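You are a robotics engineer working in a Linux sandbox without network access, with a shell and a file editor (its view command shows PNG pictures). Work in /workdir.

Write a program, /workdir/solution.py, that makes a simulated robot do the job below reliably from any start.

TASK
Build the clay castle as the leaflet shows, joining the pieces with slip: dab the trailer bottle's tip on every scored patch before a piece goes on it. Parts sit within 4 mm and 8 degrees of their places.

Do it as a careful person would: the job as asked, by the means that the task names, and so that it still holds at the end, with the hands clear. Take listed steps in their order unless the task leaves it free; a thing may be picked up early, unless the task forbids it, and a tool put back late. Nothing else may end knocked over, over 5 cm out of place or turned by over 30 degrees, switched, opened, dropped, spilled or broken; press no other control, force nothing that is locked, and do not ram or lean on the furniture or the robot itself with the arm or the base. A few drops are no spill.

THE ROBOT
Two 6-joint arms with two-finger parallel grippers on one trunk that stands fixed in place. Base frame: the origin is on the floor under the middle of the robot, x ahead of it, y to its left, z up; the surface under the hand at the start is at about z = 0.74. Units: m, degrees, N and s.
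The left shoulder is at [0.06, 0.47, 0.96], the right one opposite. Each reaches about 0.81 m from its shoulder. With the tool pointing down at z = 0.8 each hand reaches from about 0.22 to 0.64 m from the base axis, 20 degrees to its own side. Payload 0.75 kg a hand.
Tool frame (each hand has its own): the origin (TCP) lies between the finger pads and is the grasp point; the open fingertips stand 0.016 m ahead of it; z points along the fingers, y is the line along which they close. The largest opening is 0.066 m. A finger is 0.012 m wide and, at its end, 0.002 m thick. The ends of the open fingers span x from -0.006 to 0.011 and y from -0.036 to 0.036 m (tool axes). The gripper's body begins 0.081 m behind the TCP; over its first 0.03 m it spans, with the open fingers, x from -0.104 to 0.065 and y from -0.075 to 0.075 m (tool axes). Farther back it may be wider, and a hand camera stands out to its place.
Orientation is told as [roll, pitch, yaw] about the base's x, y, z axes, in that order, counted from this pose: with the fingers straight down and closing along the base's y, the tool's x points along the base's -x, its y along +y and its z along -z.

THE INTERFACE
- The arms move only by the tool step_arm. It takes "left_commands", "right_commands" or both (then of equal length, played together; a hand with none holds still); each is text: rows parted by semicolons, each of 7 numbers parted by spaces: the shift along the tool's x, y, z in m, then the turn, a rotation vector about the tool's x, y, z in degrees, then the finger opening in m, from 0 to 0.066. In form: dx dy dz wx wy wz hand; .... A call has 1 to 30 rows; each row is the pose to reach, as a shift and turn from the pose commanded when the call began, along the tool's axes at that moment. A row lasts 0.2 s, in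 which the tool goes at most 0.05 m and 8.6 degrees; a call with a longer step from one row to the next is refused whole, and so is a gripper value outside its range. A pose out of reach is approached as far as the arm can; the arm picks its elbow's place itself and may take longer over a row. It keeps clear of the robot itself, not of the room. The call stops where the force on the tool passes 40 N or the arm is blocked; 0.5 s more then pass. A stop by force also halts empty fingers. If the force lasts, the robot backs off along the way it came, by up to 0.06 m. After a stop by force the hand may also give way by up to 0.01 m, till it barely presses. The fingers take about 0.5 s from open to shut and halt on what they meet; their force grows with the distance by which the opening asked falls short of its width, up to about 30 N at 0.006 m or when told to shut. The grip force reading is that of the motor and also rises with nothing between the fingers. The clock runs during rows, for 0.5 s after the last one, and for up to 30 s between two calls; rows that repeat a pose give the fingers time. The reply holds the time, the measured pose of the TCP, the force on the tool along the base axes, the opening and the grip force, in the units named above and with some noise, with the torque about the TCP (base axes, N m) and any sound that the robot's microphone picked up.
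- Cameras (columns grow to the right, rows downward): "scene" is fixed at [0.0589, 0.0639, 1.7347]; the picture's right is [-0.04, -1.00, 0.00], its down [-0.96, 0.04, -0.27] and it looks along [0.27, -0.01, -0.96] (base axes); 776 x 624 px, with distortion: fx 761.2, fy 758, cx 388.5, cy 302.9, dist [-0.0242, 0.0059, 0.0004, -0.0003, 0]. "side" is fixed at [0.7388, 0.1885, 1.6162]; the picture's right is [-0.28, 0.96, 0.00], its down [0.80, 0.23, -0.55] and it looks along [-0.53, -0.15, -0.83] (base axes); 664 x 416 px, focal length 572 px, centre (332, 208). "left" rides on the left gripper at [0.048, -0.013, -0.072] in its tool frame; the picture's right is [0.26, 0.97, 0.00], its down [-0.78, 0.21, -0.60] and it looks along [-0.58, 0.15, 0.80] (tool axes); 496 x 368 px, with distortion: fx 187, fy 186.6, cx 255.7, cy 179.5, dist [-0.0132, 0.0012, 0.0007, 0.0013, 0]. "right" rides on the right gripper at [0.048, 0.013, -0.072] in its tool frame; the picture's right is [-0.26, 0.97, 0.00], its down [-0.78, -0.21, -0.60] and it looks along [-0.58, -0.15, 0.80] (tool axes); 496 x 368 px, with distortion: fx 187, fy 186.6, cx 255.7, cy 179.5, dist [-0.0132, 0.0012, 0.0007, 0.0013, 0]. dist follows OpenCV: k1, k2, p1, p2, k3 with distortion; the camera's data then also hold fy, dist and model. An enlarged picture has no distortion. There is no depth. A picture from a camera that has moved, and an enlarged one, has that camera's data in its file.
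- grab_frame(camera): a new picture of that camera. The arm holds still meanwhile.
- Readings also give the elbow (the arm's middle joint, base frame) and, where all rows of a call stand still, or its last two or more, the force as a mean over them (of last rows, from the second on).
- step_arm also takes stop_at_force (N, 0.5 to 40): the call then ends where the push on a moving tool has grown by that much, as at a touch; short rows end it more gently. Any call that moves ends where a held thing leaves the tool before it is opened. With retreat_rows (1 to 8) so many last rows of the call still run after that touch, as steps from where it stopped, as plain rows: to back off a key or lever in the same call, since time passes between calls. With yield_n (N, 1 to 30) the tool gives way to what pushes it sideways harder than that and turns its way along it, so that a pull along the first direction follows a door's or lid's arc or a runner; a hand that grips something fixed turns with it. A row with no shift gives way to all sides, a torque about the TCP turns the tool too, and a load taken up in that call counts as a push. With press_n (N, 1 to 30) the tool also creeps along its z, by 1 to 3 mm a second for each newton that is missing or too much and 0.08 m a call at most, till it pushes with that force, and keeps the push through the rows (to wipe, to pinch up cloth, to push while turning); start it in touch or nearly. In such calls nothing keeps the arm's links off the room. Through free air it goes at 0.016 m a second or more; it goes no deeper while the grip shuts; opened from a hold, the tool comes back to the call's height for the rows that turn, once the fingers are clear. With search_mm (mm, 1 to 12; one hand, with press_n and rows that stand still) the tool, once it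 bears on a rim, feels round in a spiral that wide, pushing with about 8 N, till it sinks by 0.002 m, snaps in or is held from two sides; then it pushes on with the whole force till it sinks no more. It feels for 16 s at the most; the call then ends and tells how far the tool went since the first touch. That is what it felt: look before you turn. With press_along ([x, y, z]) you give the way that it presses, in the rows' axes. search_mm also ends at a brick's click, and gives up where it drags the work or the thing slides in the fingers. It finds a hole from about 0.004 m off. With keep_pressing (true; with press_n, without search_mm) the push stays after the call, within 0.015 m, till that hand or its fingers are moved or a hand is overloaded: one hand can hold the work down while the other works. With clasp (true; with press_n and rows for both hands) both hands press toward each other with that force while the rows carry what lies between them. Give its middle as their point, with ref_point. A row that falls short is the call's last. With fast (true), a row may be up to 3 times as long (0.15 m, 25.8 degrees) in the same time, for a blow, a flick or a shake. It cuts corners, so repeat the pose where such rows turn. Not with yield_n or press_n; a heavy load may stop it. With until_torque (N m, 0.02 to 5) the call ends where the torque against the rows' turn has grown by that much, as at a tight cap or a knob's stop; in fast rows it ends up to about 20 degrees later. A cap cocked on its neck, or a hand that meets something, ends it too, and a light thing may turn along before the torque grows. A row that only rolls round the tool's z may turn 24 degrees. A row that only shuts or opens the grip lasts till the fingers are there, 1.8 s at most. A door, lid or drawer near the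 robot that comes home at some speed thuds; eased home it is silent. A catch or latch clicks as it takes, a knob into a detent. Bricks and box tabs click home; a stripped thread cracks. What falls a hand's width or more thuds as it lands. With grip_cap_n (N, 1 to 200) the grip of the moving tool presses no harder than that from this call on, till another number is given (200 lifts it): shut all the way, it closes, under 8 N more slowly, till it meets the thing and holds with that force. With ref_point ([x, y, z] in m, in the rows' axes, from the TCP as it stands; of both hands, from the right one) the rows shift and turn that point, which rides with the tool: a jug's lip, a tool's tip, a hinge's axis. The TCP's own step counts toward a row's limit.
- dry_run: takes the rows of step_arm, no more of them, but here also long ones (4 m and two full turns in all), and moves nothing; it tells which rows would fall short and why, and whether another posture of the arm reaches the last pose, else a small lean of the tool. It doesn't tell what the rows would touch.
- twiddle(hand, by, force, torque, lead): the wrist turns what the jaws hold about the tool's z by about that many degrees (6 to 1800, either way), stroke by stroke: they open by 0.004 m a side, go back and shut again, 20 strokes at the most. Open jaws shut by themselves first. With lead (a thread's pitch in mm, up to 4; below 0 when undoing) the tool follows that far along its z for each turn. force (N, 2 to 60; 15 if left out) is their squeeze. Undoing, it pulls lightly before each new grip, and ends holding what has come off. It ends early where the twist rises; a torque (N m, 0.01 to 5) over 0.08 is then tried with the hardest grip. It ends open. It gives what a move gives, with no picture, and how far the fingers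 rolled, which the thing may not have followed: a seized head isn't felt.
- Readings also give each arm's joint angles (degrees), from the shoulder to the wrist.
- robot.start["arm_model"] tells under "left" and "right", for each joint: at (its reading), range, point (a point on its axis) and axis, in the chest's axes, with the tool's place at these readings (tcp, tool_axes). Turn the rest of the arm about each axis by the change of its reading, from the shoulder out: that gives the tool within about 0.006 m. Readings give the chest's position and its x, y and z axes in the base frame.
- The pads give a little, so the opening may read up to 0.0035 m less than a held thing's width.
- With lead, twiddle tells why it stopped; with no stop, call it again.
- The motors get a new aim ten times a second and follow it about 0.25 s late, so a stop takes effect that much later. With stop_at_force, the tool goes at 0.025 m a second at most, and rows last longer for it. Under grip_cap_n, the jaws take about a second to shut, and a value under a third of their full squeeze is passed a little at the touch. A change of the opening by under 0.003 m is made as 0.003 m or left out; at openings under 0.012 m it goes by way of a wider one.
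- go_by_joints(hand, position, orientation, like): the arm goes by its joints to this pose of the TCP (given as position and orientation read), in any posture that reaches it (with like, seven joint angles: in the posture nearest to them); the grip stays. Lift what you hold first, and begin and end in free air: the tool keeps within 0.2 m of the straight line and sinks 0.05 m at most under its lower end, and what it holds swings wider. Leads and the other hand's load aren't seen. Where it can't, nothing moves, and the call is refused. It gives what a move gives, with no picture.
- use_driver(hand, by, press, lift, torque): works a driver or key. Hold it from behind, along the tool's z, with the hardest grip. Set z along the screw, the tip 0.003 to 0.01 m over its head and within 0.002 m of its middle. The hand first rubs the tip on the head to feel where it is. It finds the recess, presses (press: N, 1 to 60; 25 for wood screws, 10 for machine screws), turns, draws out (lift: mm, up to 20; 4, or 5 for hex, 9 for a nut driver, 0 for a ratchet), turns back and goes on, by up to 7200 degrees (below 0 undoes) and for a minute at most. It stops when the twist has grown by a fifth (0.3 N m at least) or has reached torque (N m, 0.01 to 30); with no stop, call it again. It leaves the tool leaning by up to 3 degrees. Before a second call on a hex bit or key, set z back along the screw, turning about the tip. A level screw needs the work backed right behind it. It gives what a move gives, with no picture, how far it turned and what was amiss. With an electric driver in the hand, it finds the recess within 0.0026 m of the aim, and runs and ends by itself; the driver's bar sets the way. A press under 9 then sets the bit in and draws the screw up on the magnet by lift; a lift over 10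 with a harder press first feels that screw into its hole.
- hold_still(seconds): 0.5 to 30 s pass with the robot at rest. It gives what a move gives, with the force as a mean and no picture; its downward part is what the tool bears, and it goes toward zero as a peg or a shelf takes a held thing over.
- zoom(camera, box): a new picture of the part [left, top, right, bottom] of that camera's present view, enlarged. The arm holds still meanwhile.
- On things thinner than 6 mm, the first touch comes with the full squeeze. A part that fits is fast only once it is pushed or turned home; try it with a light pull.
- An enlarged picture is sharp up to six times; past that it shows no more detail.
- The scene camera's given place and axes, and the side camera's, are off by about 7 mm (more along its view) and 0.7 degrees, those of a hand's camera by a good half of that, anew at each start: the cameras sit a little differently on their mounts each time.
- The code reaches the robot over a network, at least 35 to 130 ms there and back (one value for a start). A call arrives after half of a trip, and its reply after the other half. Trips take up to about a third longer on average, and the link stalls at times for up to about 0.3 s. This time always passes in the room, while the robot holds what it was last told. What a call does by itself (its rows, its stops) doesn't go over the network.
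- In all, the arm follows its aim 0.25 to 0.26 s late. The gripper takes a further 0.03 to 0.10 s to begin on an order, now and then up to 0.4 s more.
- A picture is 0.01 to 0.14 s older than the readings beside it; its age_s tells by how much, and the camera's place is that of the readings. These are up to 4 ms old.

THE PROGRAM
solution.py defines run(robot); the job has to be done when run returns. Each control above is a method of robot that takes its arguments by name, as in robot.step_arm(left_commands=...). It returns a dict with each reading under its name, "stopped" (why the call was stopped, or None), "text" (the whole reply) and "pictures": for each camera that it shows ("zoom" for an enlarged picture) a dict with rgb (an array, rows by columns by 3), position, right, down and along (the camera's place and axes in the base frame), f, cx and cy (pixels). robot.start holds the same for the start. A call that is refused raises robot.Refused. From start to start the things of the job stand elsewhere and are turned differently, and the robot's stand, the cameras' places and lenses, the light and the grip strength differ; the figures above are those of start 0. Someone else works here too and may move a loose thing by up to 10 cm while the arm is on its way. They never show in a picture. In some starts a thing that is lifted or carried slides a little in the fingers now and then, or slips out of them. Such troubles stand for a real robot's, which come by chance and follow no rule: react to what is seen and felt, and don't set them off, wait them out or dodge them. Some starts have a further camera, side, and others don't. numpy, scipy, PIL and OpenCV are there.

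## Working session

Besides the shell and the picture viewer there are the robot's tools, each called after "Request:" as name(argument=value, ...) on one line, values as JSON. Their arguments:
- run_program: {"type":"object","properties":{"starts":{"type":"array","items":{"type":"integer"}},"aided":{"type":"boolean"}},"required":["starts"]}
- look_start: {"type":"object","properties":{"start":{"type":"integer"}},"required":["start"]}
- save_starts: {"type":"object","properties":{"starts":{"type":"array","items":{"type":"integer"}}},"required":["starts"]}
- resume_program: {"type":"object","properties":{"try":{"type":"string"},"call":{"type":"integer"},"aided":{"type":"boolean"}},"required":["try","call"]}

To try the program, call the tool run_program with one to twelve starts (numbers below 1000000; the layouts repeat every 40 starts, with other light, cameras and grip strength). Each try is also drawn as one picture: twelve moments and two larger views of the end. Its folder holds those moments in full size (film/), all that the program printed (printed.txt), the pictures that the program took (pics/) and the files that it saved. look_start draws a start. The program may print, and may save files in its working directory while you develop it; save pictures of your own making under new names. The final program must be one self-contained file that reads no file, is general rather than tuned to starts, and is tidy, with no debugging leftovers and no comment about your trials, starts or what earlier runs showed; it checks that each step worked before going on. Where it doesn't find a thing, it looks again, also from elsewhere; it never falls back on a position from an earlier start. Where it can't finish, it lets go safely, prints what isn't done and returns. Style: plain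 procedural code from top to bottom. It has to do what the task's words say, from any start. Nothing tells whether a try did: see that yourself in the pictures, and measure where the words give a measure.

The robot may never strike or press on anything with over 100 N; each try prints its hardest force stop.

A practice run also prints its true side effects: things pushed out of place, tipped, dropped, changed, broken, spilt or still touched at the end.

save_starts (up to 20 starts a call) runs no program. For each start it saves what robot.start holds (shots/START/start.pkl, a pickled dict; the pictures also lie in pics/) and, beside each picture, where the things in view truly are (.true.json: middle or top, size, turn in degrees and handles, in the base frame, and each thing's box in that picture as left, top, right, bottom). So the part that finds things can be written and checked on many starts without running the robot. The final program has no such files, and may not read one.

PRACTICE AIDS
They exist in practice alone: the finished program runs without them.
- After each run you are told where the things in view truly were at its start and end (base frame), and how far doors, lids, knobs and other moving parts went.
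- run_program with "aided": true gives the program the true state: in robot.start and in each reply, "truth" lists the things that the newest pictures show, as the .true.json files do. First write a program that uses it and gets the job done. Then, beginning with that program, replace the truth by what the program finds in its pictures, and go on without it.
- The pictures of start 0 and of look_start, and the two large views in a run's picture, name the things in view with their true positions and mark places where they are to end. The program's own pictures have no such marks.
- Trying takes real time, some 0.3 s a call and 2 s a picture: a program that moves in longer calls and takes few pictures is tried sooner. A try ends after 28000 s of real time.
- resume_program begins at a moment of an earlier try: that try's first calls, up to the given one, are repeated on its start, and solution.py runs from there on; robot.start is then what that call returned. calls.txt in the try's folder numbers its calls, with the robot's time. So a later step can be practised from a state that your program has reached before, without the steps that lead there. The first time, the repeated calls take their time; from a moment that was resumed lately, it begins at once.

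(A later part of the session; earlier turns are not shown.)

```bash
cd /workdir && cat dev/p3_survey.py dev/p4_arm.py
```

```text
# ---------------------------------------------------------------- the table as the scene camera shows it

FINE, COARSE = 0.6 * MM, 1.2 * MM


def plan_view(eye, low, high, pixel):
    """An empty view from the eye straight down on the rectangle low..high of the board's level."""
    size = np.round((high - low)[::-1] / pixel).astype(int)
    centre = (high - eye[:2])[::-1] / pixel
    return make_view(np.zeros((size[1], size[0], 3), np.uint8), pose([[0, -1, 0], [-1, 0, 0], [0, 0, -1]], eye),
                     (eye[2] - BOARD_Z) / pixel, *centre)


def lens_of(view):
    return np.array([[view.f, 0, view.centre[0]], [0, view.f, view.centre[1]], [0, 0, 1]])


def paint(target, source, like=None):
    """Draw a view into another from the same place; with like, at that picture's exposure."""
    warp = lens_of(target) @ target.T[:3, :3].T @ source.T[:3, :3] @ np.linalg.inv(lens_of(source))
    size = tuple(int(n) for n in target.size)
    rgb = cv2.warpPerspective(source.rgb, warp, size, borderMode=cv2.BORDER_REPLICATE)
    if like is None:
        target.rgb = rgb
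        return
    inside = cv2.warpPerspective(np.full(source.rgb.shape[:2], 255, np.uint8), warp, size) == 255
    x, y, width, height = cv2.boundingRect(inside.astype(np.uint8))
    if width:
        part = np.s_[y:y + height, x:x + width]
        mask = inside[part][..., None]
        wanted, got = (cv2.blur(((image[part] + 1.0) * mask).astype(np.float32), (41, 41)) for image in (like, rgb))
        np.copyto(target.rgb[part], np.clip(rgb[part] * wanted / np.maximum(got, 1e-3), 0, 255), "unsafe", mask)


def find_board(picture):
    """The board's pose, from its outline in the whole scene picture."""
    view = plan_view(picture.T[:3, 3], np.array([0.0, -0.85]), np.array([0.85, 0.75]), 2.5 * MM)
    paint(view, picture)
    maps, best = edge_maps(view, 2), (0, None)
    for yaw in np.arange(-105, -74.9, 1.0) * DEG:
        board = body("board", pose(rot_z(yaw), (0.4, 0, TABLE_Z)))
        _, pixels, normals = edge_points(view, board, 8)
        places = np.array([(x, y, TABLE_Z) for x in np.arange(0.25, 0.6, 0.004) for y in np.arange(-0.3, 0.2, 0.004)])
        shifts = (project(view, places) - project(view, board.T[:3, 3])).astype(np.float32)
        score = look_up(maps, direction_layer(normals), pixels[:, 0] + shifts[:, :1], pixels[:, 1] + shifts[:, 1:])
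        ends = np.abs(normals[:, 0]) > 0.7
        far = ~ends & (pixels[:, 1] < pixels[:, 1].mean())
        score = score[:, ends].mean(1) + 0.8 * score[:, far].mean(1) + 0.4 * score[:, ~ends & ~far].mean(1)
        best = max(best, (score.max(), pose(rot_z(yaw), places[score.argmax()])), key=lambda b: b[0])
    return body("board", best[1])


def tile_boxes(picture, points):
    """Boxes, each a third of the picture wide and high, that cover these points."""
    size = picture.size // 3
    pixels = project(picture, points)
    pixels = pixels[((pixels > 0) & (pixels < picture.size)).all(1)]
    boxes = []
    while len(pixels):
        left = pixels[:, 0].min()
        top = pixels[pixels[:, 0] < left + size[0] - 16, 1].min()
        corner = np.clip(np.array([left, top], int) - 8, 0, picture.size - size)
        boxes.append([int(n) for n in (*corner, *(corner + size))])
        pixels = pixels[~((pixels >= corner) & (pixels <= corner + size)).all(1)]
    return boxes


def silhouette(view, things):
    mask = np.zeros(view.size[::-1], np.uint8)
    for thing in things:
        for part in thing.shape.parts:
            hull = cv2.convexHull(np.round(8 * project(view, apply(thing.T, part.corners))).astype(np.int32))
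            cv2.fillConvexPoly(mask, hull, 1, shift=3)
    return mask


def grown(mask, pixels):
    return cv2.dilate(mask, cv2.getStructuringElement(cv2.MORPH_ELLIPSE, (2 * pixels + 1,) * 2))


def clay_map(view, board):
    """How much each pixel of a plan view has the colour of lit clay (0 to 1); the floor is the sample."""
    colours = cv2.GaussianBlur(channels(view), (0, 0), 1.0)
    on_board = colours[silhouette(view, [board]) > 0]
    clay = np.median(on_board[on_board[:, 1] > np.percentile(on_board[:, 1], 94)], 0)
    return clay_tint(colours, clay) * np.clip((colours[..., 1] - clay[1] + 0.34) / 0.24, 0, 1)


def off_board(board, point):
    """How far a point lies outside the board's outline (below 0: inside)."""
    return (np.abs(apply(inverse(board.T), point)[:2]) - board.shape.corners.max(0)[:2]).max()


def resting(kind, R, view, pixel, board):
    """The thing turned by R with its middle at this pixel and its lowest corner on the ground."""
    shape = SHAPES[kind]
    drop = -((shape.corners - shape.middle) @ R[2]).min()
    z = drop + (BOARD_Z if off_board(board, onto_level(view, pixel, BOARD_Z + drop)) < 0 else TABLE_Z)
    return body(kind, pose(R, onto_level(view, pixel, z) - R @ shape.middle))


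def lying_faces(kind):
    """The turns from upright that lay a thing flat in another way."""
    side, end, over = rot_x(90 * DEG), rot_y(90 * DEG), rot_x(180 * DEG)
    if "wall" in kind:
        return [side, end]
    return {"tower": [side], "bottle": [side], "roof": [over, side], "cone": [rot_x(124 * DEG)],
            "spire": [rot_x(126 * DEG)]}.get(kind, [])


def attitudes(kind, how):
    """Turns that cover the ways a thing can be "upright", "lying" flat or "leaning"."""
    shape = SHAPES[kind]
    if how == "upright":
        count = int(2 * np.pi * max(shape.radius, 0.03) / (5 * MM) / shape.turns) if shape.turns else 1
        return [rot_z(2 * np.pi * k / count / max(shape.turns, 1)) for k in range(count)]
    box = kind not in ("roof", "spire", "cone", "bottle")
    if how == "lying":
        return [rot_z(yaw * DEG) @ R for R in lying_faces(kind) for yaw in range(0, 180 if box else 360, 9)]
    tilts = np.arange(15, 46 if kind == "turret" else 91 if box else 181, 15)
    rolls = {0: [0], 2: [0, 25, 65, 90, 115, 155], 4: [0, 30, 60]}[shape.turns]
    return [rot_z(yaw * DEG) @ rot_x(tilt * DEG) @ rot_z(roll * DEG) for tilt in tilts for roll in rolls
            for yaw in range(0, 180 if box and tilt == 90 else 360, 12)]


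def seat_spread(thing, shift_mm, turn_deg):
    """How a thing can be off: along its support if it stands flat, else in any way."""
    if thing.flat:
        return spread([shift_mm, shift_mm, 0.15], [0.15, 0.15, turn_deg])
    return spread([shift_mm] * 3, [turn_deg] * 3)


def candidates(survey, kind, seed, how):
    """The best fitting poses of one kind of thing near a pixel of the coarse plan."""
    coarse, shape = survey.coarse, SHAPES[kind]
    reach = int(0.7 * shape.radius / COARSE) + 4
    step = 1 if how == "upright" and reach < 40 else 2
    shifts = np.mgrid[-reach:reach + 1:step, -reach:reach + 1:step].reshape(2, -1).T.astype(np.float32)
    shifts = shifts[np.hypot(*shifts.T) <= reach]
    maps, rough, inner = edge_maps(coarse, 2), [], inner_points(shape, 40)
    for R in attitudes(kind, how):
        thing = resting(kind, R, coarse, seed, survey.board)
        _, pixels, normals = edge_points(coarse, thing, max(4, 0.12 * shape.radius / COARSE), plain=True)
        if len(pixels) > 8:
            inside = project(coarse, apply(thing.T, inner)).astype(np.float32)
            score = look_up(maps, direction_layer(normals), pixels[:, 0] + shifts[:, :1],
                            pixels[:, 1] + shifts[:, 1:]).mean(1)
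            if "stand" not in kind:
                score += 0.4 * look_up(survey.clay[None], 0, inside[:, 0] + shifts[:, :1],
                                       inside[:, 1] + shifts[:, 1:]).mean(1)
            for _ in range(1 if how == "leaning" else 2):
                rough.append((score.max(), R, seed + shifts[score.argmax()]))
                score[np.hypot(*(shifts - shifts[score.argmax()]).T) < 4] = 0
    found = []
    for _, R, pixel in sorted(rough, key=lambda r: -r[0])[:12 if how == "leaning" else 8 if "wall" in kind else 4]:
        thing = resting(kind, R, coarse, pixel, survey.board)
        thing.flat = how != "leaning"
        judge(survey, thing, seat_spread(thing, 2.0, 6.0))
        found.append(thing)
    return found


def judge(survey, thing, factor):
    """Fit a thing to the fine plan; score it by its edges and by how well it covers a clay-coloured area."""
    view = cropped(survey.fine, middle_of(thing), thing.shape.radius + 0.02, FINE)
    fit(view, [thing], [freedom([thing], factor)], [PLATFORM], survey.things, step=3)
    mask = silhouette(survey.coarse, [thing])
    x, y, width, height = cv2.boundingRect(mask)
    part = np.s_[max(y - 12, 0):y + height + 12, max(x - 12, 0):x + width + 12]
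    mask, clay, rest = mask[part], survey.clay[part], survey.explained[part] == 0
    covered = clay[mask > 0].sum()
    beside = clay[(grown(mask, 8) > grown(mask, 1)) & rest].sum()
    colour = 0.4 * covered / max(mask.sum(), 1) + 0.3 * covered / max(covered + 2 * beside, 1)
    on_table = apply(inverse(survey.board.T), middle_of(thing))[1] > -0.125
    thing.score = on_table * (thing.match * thing.seen / (thing.seen + 8) + (0.6 if "stand" in thing.kind else colour))


def prepare_survey(fine, board, leaflet):
    small = cv2.resize(fine.rgb[:fine.size[1] // 2 * 2, :fine.size[0] // 2 * 2], None, fx=0.5, fy=0.5,
                       interpolation=cv2.INTER_AREA)
    coarse = make_view(small, fine.T, fine.f / 2, *((fine.centre - 0.5) / 2))
    worked = body("board", board.T)
    worked.shape = solid([block((-520, 420), (-145, 225), (0, 9))])
    barred = grown(silhouette(coarse, [leaflet]), 2) | (1 - silhouette(coarse, [worked]))
    return Record(fine=fine, coarse=coarse, board=board, clay=clay_map(coarse, board), barred=barred,
                  explained=barred, things=[])


def accept(survey, thing):
    survey.things.append(thing)
    survey.explained = survey.explained | grown(silhouette(survey.coarse, [thing]), 2)


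def seeds_of(survey):
    """Pixels in the clay-coloured areas that no thing explains yet, each with the size of its area."""
    mask = ((survey.clay > 0.5) & (survey.explained == 0)).astype(np.uint8)
    count, labels, stats, middles = cv2.connectedComponentsWithStats(cv2.morphologyEx(
        cv2.morphologyEx(mask, cv2.MORPH_CLOSE, np.ones((3, 3), np.uint8)), cv2.MORPH_OPEN, np.ones((4, 4), np.uint8)))
    seeds = []
    for label in range(1, count):
        area = stats[label, cv2.CC_STAT_AREA] * COARSE ** 2
        if area > 1.6e-4:
            seeds.append((middles[label], area))
            depth = cv2.distanceTransform((labels == label).astype(np.uint8), cv2.DIST_L2, 3)
            for _ in range(min(int(area / 12e-4), 4)):
                cv2.circle(depth, tuple(int(n) for n in seeds[-1][0]), int(max(depth.max(), 0.022 / COARSE)), 0, -1)
                if depth.max() > 3:
                    seeds.append((np.array(cv2.minMaxLoc(depth)[3], float), area))
    return seeds


def likelihood(survey, thing, how):
    """Things mostly stand on the board, seldom lie far from it, and hardly where a close look found nothing."""
    outside = off_board(survey.board, middle_of(thing))
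    inland = outside < -0.025
    refuted = sum(0.05 + 0.07 * (kind == thing.kind) for kind, point in WORLD.refuted
                  if np.linalg.norm(point - middle_of(thing)) < 0.03)
    return (0.1 * (how == "upright" and inland) - (how == "leaning") * (0.05 + 0.15 * inland)
            - 3 * max(outside - 0.05, 0) - min(refuted, 0.3))


def detect(survey, missing, seeds=None):
    """Look for the missing kinds: first for clear cases that stand, then in any attitude. Gives the things found."""
    found, missing, tried = [], list(missing), {}
    for ways, enough in ((["upright"], 1.15), (["upright", "lying"], 1.1), (["upright", "lying", "leaning"], 1.1),
                         (["upright", "lying", "leaning"], 0.85)):
        pool = []
        for (seed, area), kind, how in itertools.product(seeds or seeds_of(survey), sorted(set(missing)), ways):
            if area > 0.2 * SHAPES[kind].radius ** 2 and (how == "upright" or "stand" not in kind and kind != "floor"):
                key = (*seed.astype(int) // 3, kind, how)
                if key not in tried:
                    tried[key] = candidates(survey, kind, seed, how)
                    for thing in tried[key]:
                        thing.score += likelihood(survey, thing, how)
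                pool += tried[key]
        claimed = survey.explained > survey.barred
        for thing in sorted(pool, key=lambda t: -t.score - 3 * t.shape.radius):
            mask = silhouette(survey.coarse, [thing])
            if thing.kind not in missing or thing.score < enough or not mask.any() or claimed[mask > 0].mean() > 0.45:
                continue
            claimed |= grown(mask, 2) > 0
            if "leaning" in ways or off_board(survey.board, middle_of(thing)) < -0.015 or thing.score > enough + 0.3:
                accept(survey, thing)
                missing.remove(thing.kind)
                found.append(thing)
                thing.rivals = [t.T for t in sorted(pool, key=lambda t: -t.score) if t.kind == thing.kind
                                and np.linalg.norm(middle_of(t) - middle_of(thing)) < 0.02][:6]
    return found


# ---------------------------------------------------------------- the arms

TOOL_DOWN = np.diag([-1.0, 1.0, -1.0])
UPPER_ARM = np.array([0.0596, 0, 0.3])
FOREARM, WRIST_TO_TOOL, WIDEST = 0.3, 0.1997, 0.066
LOWEST = np.array([-120, -70, 36, -150, 18, -166]) * DEG
HIGHEST = np.array([120, 66, 160, 150, 116, 166]) * DEG
PLAY = np.array([0.25, 0.72, 0.36, 0.1, 0.1, 0.22]) * DEG
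SAG = np.array([0.0, 1.15, 0.0, 0.0, 0.5, 0.0]) * DEG
ERROR_SPREAD = np.r_[np.array([1.2, 1.2, 1.2, 2.2, 2.2, 2.2]) * DEG, [1.5 * MM] * 3, [0.35 * DEG] * 3,
                     12 * MM, 12 * MM, 2 * MM, 0.15 * DEG, 0.15 * DEG, 0.8 * DEG, [0.9 * MM] * 3, [0.2 * DEG] * 3]


def shoulder_of(arm):
    return np.array([0.06, -0.47 * arm.side, 0.96])


def nearest_arm(point):
    return min(WORLD.arms, key=lambda arm: np.linalg.norm(shoulder_of(arm) - point))


def links(arm, q):
    """The elbow, the wrist and the tool's pose at these joint readings."""
    upper = rot_z(arm.side * q[0]) @ rot_y(q[1])
    lower = upper @ rot_y(q[2])
    R = lower @ rot_z(arm.side * q[3]) @ rot_y(q[4]) @ rot_z(arm.side * q[5])
    elbow = shoulder_of(arm) + upper @ UPPER_ARM
    wrist = elbow + FOREARM * lower[:, 2]
    return elbow, wrist, pose(R, wrist + WRIST_TO_TOOL * R[:, 2])


def joints_of(arm, T):
    """The joint readings for read tool poses (any leading axes); NaN where a pose is out of reach."""
    x, y, z = np.moveaxis(T[..., :3, 3] - WRIST_TO_TOOL * T[..., :3, 2] - shoulder_of(arm), -1, 0)
    waist, out, upper = np.arctan2(y, x), np.hypot(x, y), np.linalg.norm(UPPER_ARM)
    cosine = (out * out + z * z - upper ** 2 - FOREARM ** 2) / (2 * upper * FOREARM)
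    bend = np.arccos(np.where(np.abs(cosine) <= 1, cosine, np.nan))
    crank = np.arctan2(UPPER_ARM[0], UPPER_ARM[2])
    lean = np.arctan2(out, z) - np.arctan2(FOREARM * np.sin(bend), upper + FOREARM * np.cos(bend)) - crank
    pitch = (lean + bend + crank)[..., None]
    radial = np.cos(waist)[..., None] * T[..., 0, :3] + np.sin(waist)[..., None] * T[..., 1, :3]
    across = np.cos(waist)[..., None] * T[..., 1, :3] - np.sin(waist)[..., None] * T[..., 0, :3]
    under = np.cos(pitch) * radial - np.sin(pitch) * T[..., 2, :3]
    along = np.sin(pitch) * radial + np.cos(pitch) * T[..., 2, :3]
    return np.stack([arm.side * waist, lean, bend + crank, arm.side * np.arctan2(across[..., 2], under[..., 2]),
                     np.arccos(np.clip(along[..., 2], -1, 1)),
                     arm.side * np.arctan2(along[..., 1], -along[..., 0])], -1)


def small_move(twist):
    return pose(rot_about(twist[3:]), twist[:3])


def base_error(error):
    return twisted(np.eye(4), error[12:18], np.array([0.4, 0, BOARD_Z]))


def tool_at(arm, q=None, error=None):
    """Where the fingers truly are at these readings. The error holds offsets of the joints, of the tool,
    of the base against the scene picture, and a rest that is true only near the last look."""
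    q = arm.q if q is None else q
    error = arm.error if error is None else error
    return base_error(error) @ links(arm, q + error[:6])[2] @ small_move(error[6:12] + error[18:])


def joints_for(arm, T):
    """The readings at which the fingers truly have these poses."""
    error = arm.error
    return joints_of(arm, inverse(base_error(error)) @ T @ inverse(small_move(error[6:12] + error[18:]))) - error[:6]


def joint_room(q):
    """How far the nearest joint is from the end of its useful range (below 0: out of reach)."""
    return np.nan_to_num(np.minimum(q - LOWEST, HIGHEST - q).min(-1), nan=-1.0)


def read_pose(reply, arm):
    R = Rotation.from_euler("xyz", reply[arm.name + "_orientation"], degrees=True).as_matrix()
    return pose(R @ TOOL_DOWN, reply[arm.name + "_position"])


def take_readings(reply):
    WORLD.time = reply["t"]
    for arm in WORLD.arms:
        arm.q = joints_of(arm, read_pose(reply, arm))
        if np.isnan(arm.q).any():
            arm.q = np.delete(np.array(reply[arm.name + "_joint angles"], float), 2) * DEG
        arm.opening = reply[arm.name + "_opening"]


def new_arm(name, start):
    arm = Record(name=name, side=1.0 if name == "right" else -1.0, asked=WIDEST, held=None, grip=None, width=0.0,
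                 error=np.zeros(24), doubt=np.diag(ERROR_SPREAD ** 2), last_look=None, looks=0, fingers_found=False,
                 clay=None, adrift=False,
                 way=np.zeros(6), lag=np.zeros(6), last_settled=np.zeros(6), parked=False)
    tool = read_pose(start, arm)
    arm.command = pose(TOOL_DOWN if np.trace(TOOL_DOWN @ tool[:3, :3]) > 2.99 else tool[:3, :3],
                       tool[:3, 3] + 0.005 * UP)
    arm.lens = view_of(start["pictures"][name])
    arm.mount = inverse(tool) @ arm.lens.T
    return arm


def send(arm, poses, **options):
    """Command these read poses, in rows short enough for the arm."""
    rows = []
    for T in poses:
        last = rows[-1] if rows else arm.command
        twist = twist_between(last, T)
        count = int(max(np.linalg.norm(twist[:3]) / 0.048, np.linalg.norm(twist[3:]) / (8.3 * DEG))) + 1
        rows += [twisted(last, twist * k / count, last[:3, 3]) for k in range(1, count + 1)]
    for first in range(0, len(rows), 30):
        steps = [inverse(arm.command) @ T for T in rows[first:first + 30]]
        text = ";".join(" ".join(f"{n:.6f}" for n in (*S[:3, 3], *rot_vector(S[:3, :3]) / DEG, arm.asked))
                        for S in steps)
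        reply = WORLD.robot.step_arm(**{arm.name + "_commands": text}, **options)
        take_readings(reply)
        arm.command = arm.command @ steps[-1]
        arm.command[:3, :3] = Rotation.from_matrix(arm.command[:3, :3]).as_matrix()
        dropped = arm.held is not None and ("left the tool" in reply["text"] or arm.opening < 3 * MM)
        if dropped:
            arm.held.lost, arm.held = True, None
        if dropped or reply["stopped"] or "out of reach" in reply["text"]:
            if reply["stopped"]:
                arm.command = read_pose(reply, arm)
            else:
                arm.command = links(arm, arm.q - expected_lag(arm, arm.q, arm.way))[2]
            arm.way, arm.adrift = np.zeros(6), True
            raise Trouble(f"the {arm.name} hand lost its hold" if dropped else
                          f"the {arm.name} arm stopped: {reply['stopped'] or 'out of reach'}")


def expected_lag(arm, q, way):
    """How far weight and friction leave the joints from their aims after they have moved that way."""
    load = np.linalg.norm((links(arm, q)[1] - shoulder_of(arm))[:2]) / 0.47
    return arm.lag + SAG * [1, 1.6 * load - 0.6, 1, 1, 1, 1] - way * PLAY * [1, load, 1, 1, 1, 1]


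def drive(arm, legs):
    """Go through joint readings, each in at least so many rows, aiming past them by the expected lag."""
    if not min(joint_room(goal) for goal, _ in legs) > -5 * DEG:
        raise Trouble(f"the {arm.name} arm cannot reach there")
    last, poses = arm.q, []
    for goal, rows in legs:
        twist = twist_between(links(arm, last)[2], links(arm, goal)[2])
        rows = max(rows, int(max(np.linalg.norm(twist[:3]) / 0.04, np.linalg.norm(twist[3:]) / (7.5 * DEG),
                                 np.abs(goal - last).max() / (7.5 * DEG))) + 1)
        arm.way = np.where(np.abs(goal - last) > 0.05 * DEG, np.sign(goal - last), arm.way)
        poses += [links(arm, q - expected_lag(arm, q, arm.way))[2] for q in np.linspace(last, goal, rows + 1)[1:]]
        last = goal
    arm.parked = False
    send(arm, poses)


def raised(arm, q, shift):
    """Readings for the tool shifted upward and leaning slightly, so that on the way back to q the three big
    joints all turn forward: only then does their friction repeat."""
    tool = links(arm, q)[2]
    J = np.array([twist_between(tool, links(arm, q + 1e-5 * e)[2]) / 1e-5 for e in np.eye(6)]).T
    leads = -np.array([0.4, 0.95]) * DEG * np.linalg.norm(shift) / (12 * MM)
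    return q + np.linalg.lstsq(np.vstack([J[:3], np.eye(6)[[0, 2]], 0.01 * J[3:]]), np.r_[shift, leads, 0, 0, 0],
                               rcond=None)[0]


def settle(arm, goal, before=(), way=UP, touch=False):
    """Come down slowly on these readings. Gives the height by which the tool stayed above them."""
    legs = list(before)
    run = (goal - (legs[-1][0] if legs else arm.q))[:3] / DEG
    if (run < [0.15, 0.35, 0.4]).any() or run.max() > 4:
        legs.append((raised(arm, goal, 12 * MM * way), int(np.clip(np.abs(run).max() / 1.2, 3, 7))))
    drive(arm, legs + [(goal, 5)])
    short = tool_at(arm)[2, 3] - tool_at(arm, goal)[2, 3]
    if not touch and arm.adrift:
        arm.command, arm.adrift = links(arm, arm.q - expected_lag(arm, arm.q, arm.way))[2], False
    elif not touch and short < 8 * MM:
        arm.lag = arm.lag + (arm.q - goal) * (0.55 if np.abs(goal - arm.last_settled).max() < 6 * DEG else 0.9)
        arm.last_settled = goal
    return short


def set_fingers(arm, opening):
    arm.asked = float(np.clip(opening, 0, WIDEST))
    send(arm, [arm.command])
```

```bash
cd /workdir && cat dev/p5_identify.py dev/p6_travel.py dev/p7_look.py
```

```text
# ---------------------------------------------------------------- which piece it is, and which way up

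LONG_WALLS = ("window wall", "gate wall")


def give_variants(thing):
    """List what a thing with this outline could be. What stands is taken as the right way up till seen otherwise."""
    turns = [np.eye(3)]
    if "wall" in thing.kind or thing.kind in ("tower", "turret"):
        turns.append(rot_x(np.pi))
    if thing.kind == "turret":
        turns += [turn(angle * DEG) for turn in (rot_x, rot_y) for angle in (90, -90)]
    middle = thing.shape.middle
    kinds = LONG_WALLS[-sum(t.kind in LONG_WALLS for t in WORLD.pieces):] if thing.kind in LONG_WALLS else [thing.kind]
    thing.variants = [Record(kind=kind, turn=pose(R, middle - R @ middle)) for kind in kinds for R in turns]
    for variant in thing.variants:
        variant.odds = (tilt_of(thing.T @ variant.turn) < 10 * DEG) * (1.0 if thing.kind == "turret" else 2.5)
    choose_variant(thing)


def choose_variant(thing):
    thing.variants.sort(key=lambda v: -v.odds)
    best = thing.variants[0]
    thing.kind, thing.shape, thing.T = best.kind, SHAPES[best.kind], thing.T @ best.turn
    back = inverse(best.turn)
    for variant in thing.variants:
        variant.turn = back @ variant.turn
    thing.known = len(thing.variants) == 1 or best.odds - thing.variants[1].odds > 2


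def scoring(view, thing, patch, blockers):
    """How strongly scored a patch looks, point by point (NaN where it is not seen well), and these points."""
    x, y, z, half_x, half_y = patch
    points = apply(thing.T, np.stack(np.meshgrid(x + np.arange(-half_x, half_x, 0.5 * MM),
                                                 y + np.arange(-half_y, half_y, 0.5 * MM), [z]), -1)[:, :, 0])
    pixels = project(view, points).astype(np.float32)
    light = np.log(cv2.remap(view.rgb, pixels, None, cv2.INTER_LINEAR).mean(2).astype(np.float32) + 10)
    strength = np.abs(cv2.GaussianBlur(light, (0, 0), 0.6) - cv2.GaussianBlur(light, (0, 0), 3.5))
    sight = view.T[:3, 3] - points.mean((0, 1))
    distance = np.linalg.norm(sight)
    unseen = hidden(view.T[:3, 3], points.reshape(-1, 3), without(blockers, thing), 1.0 * MM).reshape(strength.shape)
    unseen |= ((pixels < 2) | (pixels > view.size - 3)).any(2)
    unseen |= sight @ thing.T[:3, 2] < 0.22 * distance or distance / view.f > 0.9 * MM
    return np.where(unseen, np.nan, strength), points


def weigh(view, thing, blockers):
    """Add what this picture says for each variant: scoring where it belongs, and the outlines of the openings."""
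    blockers, outlines = without(blockers, thing), []
    sight = view.T[:3, 3] - middle_of(thing)
    distance = np.linalg.norm(sight)
    for variant in thing.variants:
        trial = body(variant.kind, thing.T @ variant.turn)
        trial.known = True
        for patch in trial.shape.scored:
            strength, _ = scoring(view, trial, patch * [1, 1, 1, 0.8, 0.8], blockers)
            if np.isnan(strength).mean() < 0.4:
                variant.odds += np.clip(4.5 * np.log(np.nanmedian(strength) / 0.05 + 1e-6), -3, 3)
        if trial.shape.openings and abs(sight @ trial.T[:3, 1]) > 0.25 * distance:
            points, pixels, normals = edge_points(view, trial, 2.0, (), blockers)
            local = np.abs(apply(inverse(trial.T), points) - trial.shape.middle)
            inner = (local < trial.shape.corners.max(0) - trial.shape.middle - np.array([3, -1, 3]) * MM).all(1)
            offset, clear = nearest_edges(view, pixels[inner], normals[inner], 2.5) if inner.any() else (0, np.zeros(0))
            on_edge = (np.abs(offset) < 1.5) * np.minimum(clear / 0.6, 1)
            outlines.append((on_edge - 0.45).sum() * 2.0 * distance / view.f / (6 * MM))
    for variant, evidence in zip(thing.variants, outlines):
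        variant.odds += max(evidence - max(outlines), -4)
    choose_variant(thing)


def tell_long_walls_apart():
    """One is the gate wall and one the window wall: settle it once their looks differ enough."""
    walls = [t for t in WORLD.pieces if t.kind in LONG_WALLS and not t.lost]
    if len(walls) == 2:
        leads = [np.subtract(*(max([v.odds for v in wall.variants if v.kind == kind], default=-99)
                               for kind in LONG_WALLS)) for wall in walls]
        if abs(leads[0] - leads[1]) > 3.5:
            for wall, kind in zip(walls, LONG_WALLS[::1 if leads[0] > leads[1] else -1]):
                wall.variants = [v for v in wall.variants if v.kind == kind]
                choose_variant(wall)


# ---------------------------------------------------------------- free ways

def present():
    """The things whose place is known and which no hand holds."""
    return [t for t in WORLD.things if not t.lost and all(t is not arm.held for arm in WORLD.arms)]


def hand_solids(tool, opening):
    fingers = [body(f"finger {side}", tool @ pose(None, (0, side * opening / 2, 0))) for side in (1, -1)]
    return fingers + [body("palm", tool)]


def with_load(arm, tool):
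    """The hand's solids at this pose, with what it holds."""
    if arm.held is None:
        return hand_solids(tool, arm.asked)
    return hand_solids(tool, arm.width) + [body(arm.held.kind, tool @ arm.grip)]


def gap(movers, things, far=0.03):
    """About the least distance between two groups of solids (below 0 if they overlap), or far if it is more."""
    middles = np.array([middle_of(t) for t in things]).reshape(-1, 3)
    radii = np.array([t.shape.radius for t in things])
    for mover in movers:
        for i in np.flatnonzero(np.linalg.norm(middles - middle_of(mover), axis=1) - radii < mover.shape.radius + far):
            T = inverse(things[i].T) @ mover.T
            own, other = mover.shape, things[i].shape
            apart = np.linalg.norm(apply(T, own.middles)[:, None] - other.middles, axis=2)
            for j, k in np.argwhere(apart - own.radii[:, None] - other.radii < far):
                a, b = own.parts[j], other.parts[k]
                if (apply(T, a.corners) @ b.planes[:, :3].T + b.planes[:, 3]).min(0).max() < far:
                    depths = [apply(move, one.dots) @ two.planes[:, :3].T + two.planes[:, 3]
                              for one, two, move in ((a, b, T), (b, a, inverse(T)))]
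                    far = min(far, max(min(d.max(1).min() for d in depths), *(d.min(0).max() for d in depths)))
    return far


def discomfort(arm, tools):
    """For true poses of the tool: a cost that grows with its tilt and near the joints' ends; infinite out of reach."""
    room = joint_room(joints_for(arm, tools))
    tilt = np.arccos(np.clip(-tools[..., 2, 2], -1, 1))
    cost = (tilt / (45 * DEG)) ** 2 + 2 * np.clip(1 - room / (18 * DEG), 0, 1) ** 2
    return np.where((room > 0) & (tilt < 63 * DEG), cost, np.inf)


def lifted(arm, q, height):
    """Readings for the tool so much higher, drawn in toward the shoulder where the arm would be too short."""
    _, wrist, tool = links(arm, q)
    out = wrist + height * UP - shoulder_of(arm)
    allowed = np.sqrt(max(np.linalg.norm(wrist - shoulder_of(arm)), 0.585) ** 2 - out[2] ** 2)
    inward = out * [1, 1, 0] * max(1 - allowed / np.linalg.norm(out[:2]), 0)
    higher = joints_of(arm, shifted(tool, height * UP - inward))
    if not np.abs(higher - q).max() < 70 * DEG:
        higher = q - np.eye(6)[1] * height / 0.5
    return np.clip(higher, np.minimum(LOWEST, q), np.maximum(HIGHEST, q))


def steps_between(arm, a, b):
    twist = twist_between(links(arm, a)[2], links(arm, b)[2])
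    return np.linspace(a, b, int(np.linalg.norm(twist[:3]) / 0.02 + np.abs(b - a).max() / (14 * DEG)) + 2)[1:]


def way_to(arm, goal):
    """Legs that lead to the goal readings, as high over the things as is needed."""
    things = present() + WORLD.fixtures
    ends = [tool_at(arm, q) for q in (arm.q, goal)]
    end_gaps = [gap(with_load(arm, T), things) for T in ends]
    far = np.linalg.norm(twist_between(*ends) * [1, 1, 0, 0.1, 0.1, 0.1]) > 0.05
    lowest = BOARD_Z + (0.10 if arm.held is None else 0.055) * far
    best = (-1.0, None)
    for extra in (0, 0.025, 0.05, 0.08, 0.12, 0.17):
        level = max(lowest, min(T[2, 3] for T in ends)) + extra
        vias = [lifted(arm, q, level - T[2, 3]) for q, T in zip((arm.q, goal), ends) if level > T[2, 3] + 4 * MM]
        spare = 1.0
        for q in np.vstack([steps_between(arm, a, b) for a, b in zip([arm.q] + vias, vias + [goal])]):
            tool = tool_at(arm, q)
            needed = min([22 * MM] + [g - 3 * MM + 0.4 * np.linalg.norm(twist_between(T, tool) * [1, 1, 0, .1, .1, .1])
                                      for g, T in zip(end_gaps, ends)])
            spare = min(spare, gap(with_load(arm, tool), things, needed + 1 * MM) - needed)
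            if spare < best[0]:
                break
        best = max(best, (spare, vias), key=lambda b: b[0])
        if spare >= 0:
            break
    if best[0] < -14 * MM:
        raise Trouble(f"the {arm.name} hand has no free way")
    return [(q, 1) for q in best[1]]


def approach(arm, tool):
    """Travel to a pose in free air and come to rest on it from above."""
    goal = joints_for(arm, tool)
    if not joint_room(goal) > -4 * DEG:
        raise Trouble(f"the {arm.name} arm cannot reach there")
    settle(arm, goal, way_to(arm, raised(arm, goal, 12 * MM * UP)))


def back_off(arm, shift):
    """Move the tool straight by this shift."""
    goal = joints_for(arm, shifted(tool_at(arm), shift))
    if not (joint_room(goal) > -4 * DEG and np.abs(goal - arm.q).max() < 45 * DEG):
        goal = lifted(arm, arm.q, np.linalg.norm(shift))
    drive(arm, [(arm.q + 0.3 * (goal - arm.q), 2), (goal, 2)])


def park(arm):
    if not arm.parked:
        goal = joints_of(arm, pose(TOOL_DOWN, (0.3, -0.6 * arm.side, 1.0)))
        drive(arm, way_to(arm, goal) + [(goal, 1)])
        arm.parked = True


# ---------------------------------------------------------------- looking with a hand camera

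def corners_of(*things):
    return np.vstack([apply(t.T, t.shape.corners) for t in things])


def hand_view(arm, points, least=0.5):
    """An enlarged picture of the hand's camera that holds these points, and at least that share of its field."""
    lens, tool = arm.lens, tool_at(arm)
    lens.T = tool @ arm.mount
    pixels = project(lens, points)
    low, high = np.clip([pixels.min(0) - 18, pixels.max(0) + 18], 0, lens.size)
    size = (lens.size * np.clip(((high - low) / lens.size).max(), least, 0.9)).astype(int)
    corner = np.clip((low + high - size) / 2, 0, lens.size - size).astype(int)
    reply = WORLD.robot.zoom(camera=arm.name, box=[int(n) for n in (*corner, *(corner + size))])
    view = view_of(reply["pictures"]["zoom"])
    view.T = lens.T
    view.riders = hand_solids(tool, arm.opening + MM * (arm.held is not None))[:2]
    return view


def find_fingers(arm):
    """Measure how the camera sits against the open fingers."""
    set_fingers(arm, WIDEST)
    tool = tool_at(arm)
    view = hand_view(arm, apply(tool, np.array([[0, -0.04, 0], [0, 0.04, 0]])), 0.4)
    fingers, view.riders = view.riders, []
    for finger in fingers:
        finger.shape = solid(finger.shape.parts[:1])
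    match = fit(view, fingers, [freedom(None, spread(3, 0.35), view.T[:3, 3].copy())], step=3)
    if match > 0.55:
        arm.mount = inverse(tool) @ view.T
    return match > 0.55


def colours_of(view, thing, others):
    """The picture's colours at points of a thing that the others do not hide."""
    points = apply(thing.T, inner_points(thing.shape, 80))
    pixels = project(view, points[~hidden(view.T[:3, 3], points, without(others, thing), 2 * MM)]).astype(int)
    pixels = pixels[((pixels >= 0) & (pixels < view.size)).all(1)]
    return channels(view)[pixels[:, 1], pixels[:, 0]]


def best_fit(view, things, focus, freedoms_for, tries, clay=None, **options):
    """Fit, try by try, till all agrees well. A try is a width of the freedoms and, if any, another pose for the
    first focus to start from. With clay, that focus must have this colour. Gives the best quality and freedoms."""
    movers = [view] + view.riders + things
    start, best = [t.T for t in movers], (-1.0,)
    for width, rival in tries:
        for thing, T in zip(movers, start):
            thing.T = T
        if rival is not None:
            focus[0].T = rival
        freedoms = freedoms_for(width)
        overall = fit(view, things, freedoms, **options)
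        quality = min([overall + 0.15] + [t.match * min(t.seen / 25, 1) for t in focus]) - 0.02 * width
        if clay is not None:
            tints = clay_tint(colours_of(view, focus[0], view.riders), clay)
            quality *= min(tints.sum() / (0.7 * len(tints) + 1), 1)
        if quality > best[0]:
            best = (quality, freedoms, [t.T for t in movers], [(t.seen, t.match) for t in things])
        if quality > (0.68 if rival is None else 0.85):
            break
    for thing, T in zip(movers, best[2]):
        thing.T = T
    for thing, (seen, match) in zip(things, best[3]):
        thing.seen, thing.match = seen, match
    return best[:2]


def fit_held(arm, view):
    """Measure how the held thing sits in the fingers; it may have slid or swung about the pads."""
    held, tool = arm.held, tool_at(arm)
    held.T = tool @ arm.first_grip
    pads = apply(tool, PADS)

    def freedoms_for(width):
        return [freedom([held], spread([1.5 * width, 0.5, 1.5 * width], [1.2, 2.5 * width, 1.2], tool[:3, :3]), pads)]

    quality, _ = best_fit(view, [held], [held], freedoms_for, [(width, None) for width in (1, 2.5, 5, 5)], step=3)
    if quality < 0.35:
        raise Trouble(f"the {held.kind} is not seen in the fingers")
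    arm.grip = inverse(tool) @ held.T
    distance, angle = miss_of(arm.grip, arm.first_grip)
    if distance > 4 * MM or angle > 4 * DEG:
        arm.first_grip = arm.grip
    view.riders.append(held)


def loose_spread(thing, width):
    """How far a thing may be from where it was last seen."""
    if thing.flat:
        turn = min(2.5, 0.07 / thing.shape.radius) * (thing.shape.turns > 0)
        return seat_spread(thing, 1.8 * width, turn * width)
    return spread(3.0 * width, [6 * width, 6 * width, 6 * width * (thing.shape.turns > 0)], thing.T[:3, :3])


def camera_doubt(arm):
    """Let the local part of the arm's error fade with the way gone; gives how the errors move the tool."""
    kept = np.exp(-np.linalg.norm(arm.q - arm.last_look) / (25 * DEG)) if arm.last_look is not None else 1.0
    scale = np.r_[np.ones(18), np.full(6, kept)]
    arm.error, arm.last_look = arm.error * scale, arm.q
    arm.doubt = arm.doubt * np.outer(scale, scale) + np.diag(ERROR_SPREAD ** 2 * (1.001 - scale ** 2))
    tool = tool_at(arm)
    return np.array([twist_between(tool, tool_at(arm, error=arm.error + 1e-5 * e)) / 1e-5 for e in np.eye(24)]).T


def look(arm, focus, points, least=0.5, rivals=()):
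    """Take a picture of these points and fit all that it shows. This corrects the arm's error, the grip, and
    the poses of the things in focus."""
    J = camera_doubt(arm)
    tool = tool_at(arm)
    view = hand_view(arm, points, least)
    if arm.held is not None:
        fit_held(arm, view)
    camera, S = view.T, J @ arm.doubt @ J.T
    things = view.things = [t for t in present() + [WORLD.board]
                            if among(t, focus) or len(edge_points(view, t, 8, plain=True)[0]) > 5]
    before = [t.T for t in things]
    if not focus and sum(len(edge_points(view, t, 4, things, view.riders)[0]) for t in things) < 100:
        return view

    def freedoms_for(width):
        return [freedom(None, np.linalg.cholesky(S), tool[:3, 3])] + [
            freedom([t], loose_spread(t, width if among(t, focus) else 0.8)) for t in things]

    tries = [(1.5, T) for T in rivals] + [(width, None) for width in ((1, 1, 2.5, 2.5) if arm.looks > 1 else [1] * 8)]
    doubtful = focus and not focus[0].sure
    quality, freedoms = best_fit(view, things, focus, freedoms_for, tries, arm.clay if doubtful else None,
                                 screens=[PLATFORM, WORLD.leaflet])
    if quality < (0.5 if doubtful else 0.42):
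        for thing, T in zip(things, before):
            thing.T = T
        arm.looks = min(arm.looks, 2)
        raise Trouble(f"the {focus[0].kind if focus else 'table'} is not where the {arm.name} hand expected it")
    if arm.clay is None and among(WORLD.floor, things) and WORLD.floor.seen * WORLD.floor.match > 40:
        arm.clay = np.median(colours_of(view, WORLD.floor, things + view.riders), 0)
    for thing, T in zip(things, before):
        fitted, kept = thing.T, among(thing, focus)
        if len(thing.variants) > 1 and thing.match > 0.6 and (kept or thing.flat and not thing.known):
            weigh(view, thing, things + view.riders)
        if not kept:
            thing.T = T @ inverse(fitted) @ thing.T
            thing.missed = thing.seen > 60 and thing.match < 0.2
    tell_long_walls_apart()
    gain = arm.doubt @ J.T @ np.linalg.inv(S)
    for _ in range(3):
        arm.error = arm.error + gain @ twist_between(tool_at(arm), view.T @ inverse(camera) @ tool)
    arm.doubt = arm.doubt - gain @ (S - freedoms[0].covariance) @ gain.T
    arm.looks += 1
    return view


def go_view(arm, point, distance, wanted):
    """Bring the camera that far from a point, as nearly in the wanted direction from it as is comfortable."""
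    leans = [np.eye(3)] + [rot_about(np.array([np.cos(a), np.sin(a), 0]) * tilt * DEG)
                           for tilt in (15, 30, 45) for a in np.arange(8) * np.pi / 4]
    turns = np.array([lean @ rot_z(yaw * DEG) @ TOOL_DOWN for lean in leans for yaw in range(0, 360, 20)])
    sight = arm.mount[:3, :3] @ rot_x(12 * DEG) @ UP
    tools = np.tile(np.eye(4), (len(turns), 1, 1))
    tools[:, :3, :3], tools[:, :3, 3] = turns, point - turns @ (arm.mount[:3, 3] + distance * sight)
    cost = discomfort(arm, tools) + 5 * (1 + turns @ sight @ wanted / np.linalg.norm(wanted))
    cost += 0.3 * np.nan_to_num(np.abs(joints_for(arm, tools) - arm.q).max(1))
    things = present() + WORLD.fixtures
    for i in np.argsort(cost)[:np.isfinite(cost).sum()]:
        eye = apply(tools[i], arm.mount[:3, 3])
        if gap(with_load(arm, tools[i]), things) > (22 if arm.looks else 29) * MM and not hidden(
                eye, np.array([point + 0.04 * (eye - point) / distance]), without(things, TABLE)).any():
            goal = joints_for(arm, tools[i])
            return drive(arm, way_to(arm, goal) + [(goal, 3), (goal, 1)])
    raise Trouble(f"the {arm.name} hand finds no place to look from")


def use_arm(arm):
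    """Clear the other arm away; on first use, learn this one's errors from a few looks at the board."""
    park(without(WORLD.arms, arm)[0])
    for attempt in range(7):
        if arm.looks >= 3 and arm.fingers_found:
            return
        point = apply(WORLD.board.T, [arm.side * (0.1, 0.0, 0.17)[attempt % 3], 0, 0.03])
        wanted = np.array([(-0.5, 0.0, 1), (-0.1, -0.8 * arm.side, 1), (-0.3, 0.4 * arm.side, 1)][attempt % 3])
        arm.asked = WIDEST
        go_view(arm, point, 0.25 if arm.looks else 0.3, wanted)
        arm.fingers_found = arm.fingers_found or find_fingers(arm)
        try:
            look(arm, [], point[None], 0.8)
        except Trouble:
            continue
    raise Trouble(f"the {arm.name} hand does not recognise the table")
```

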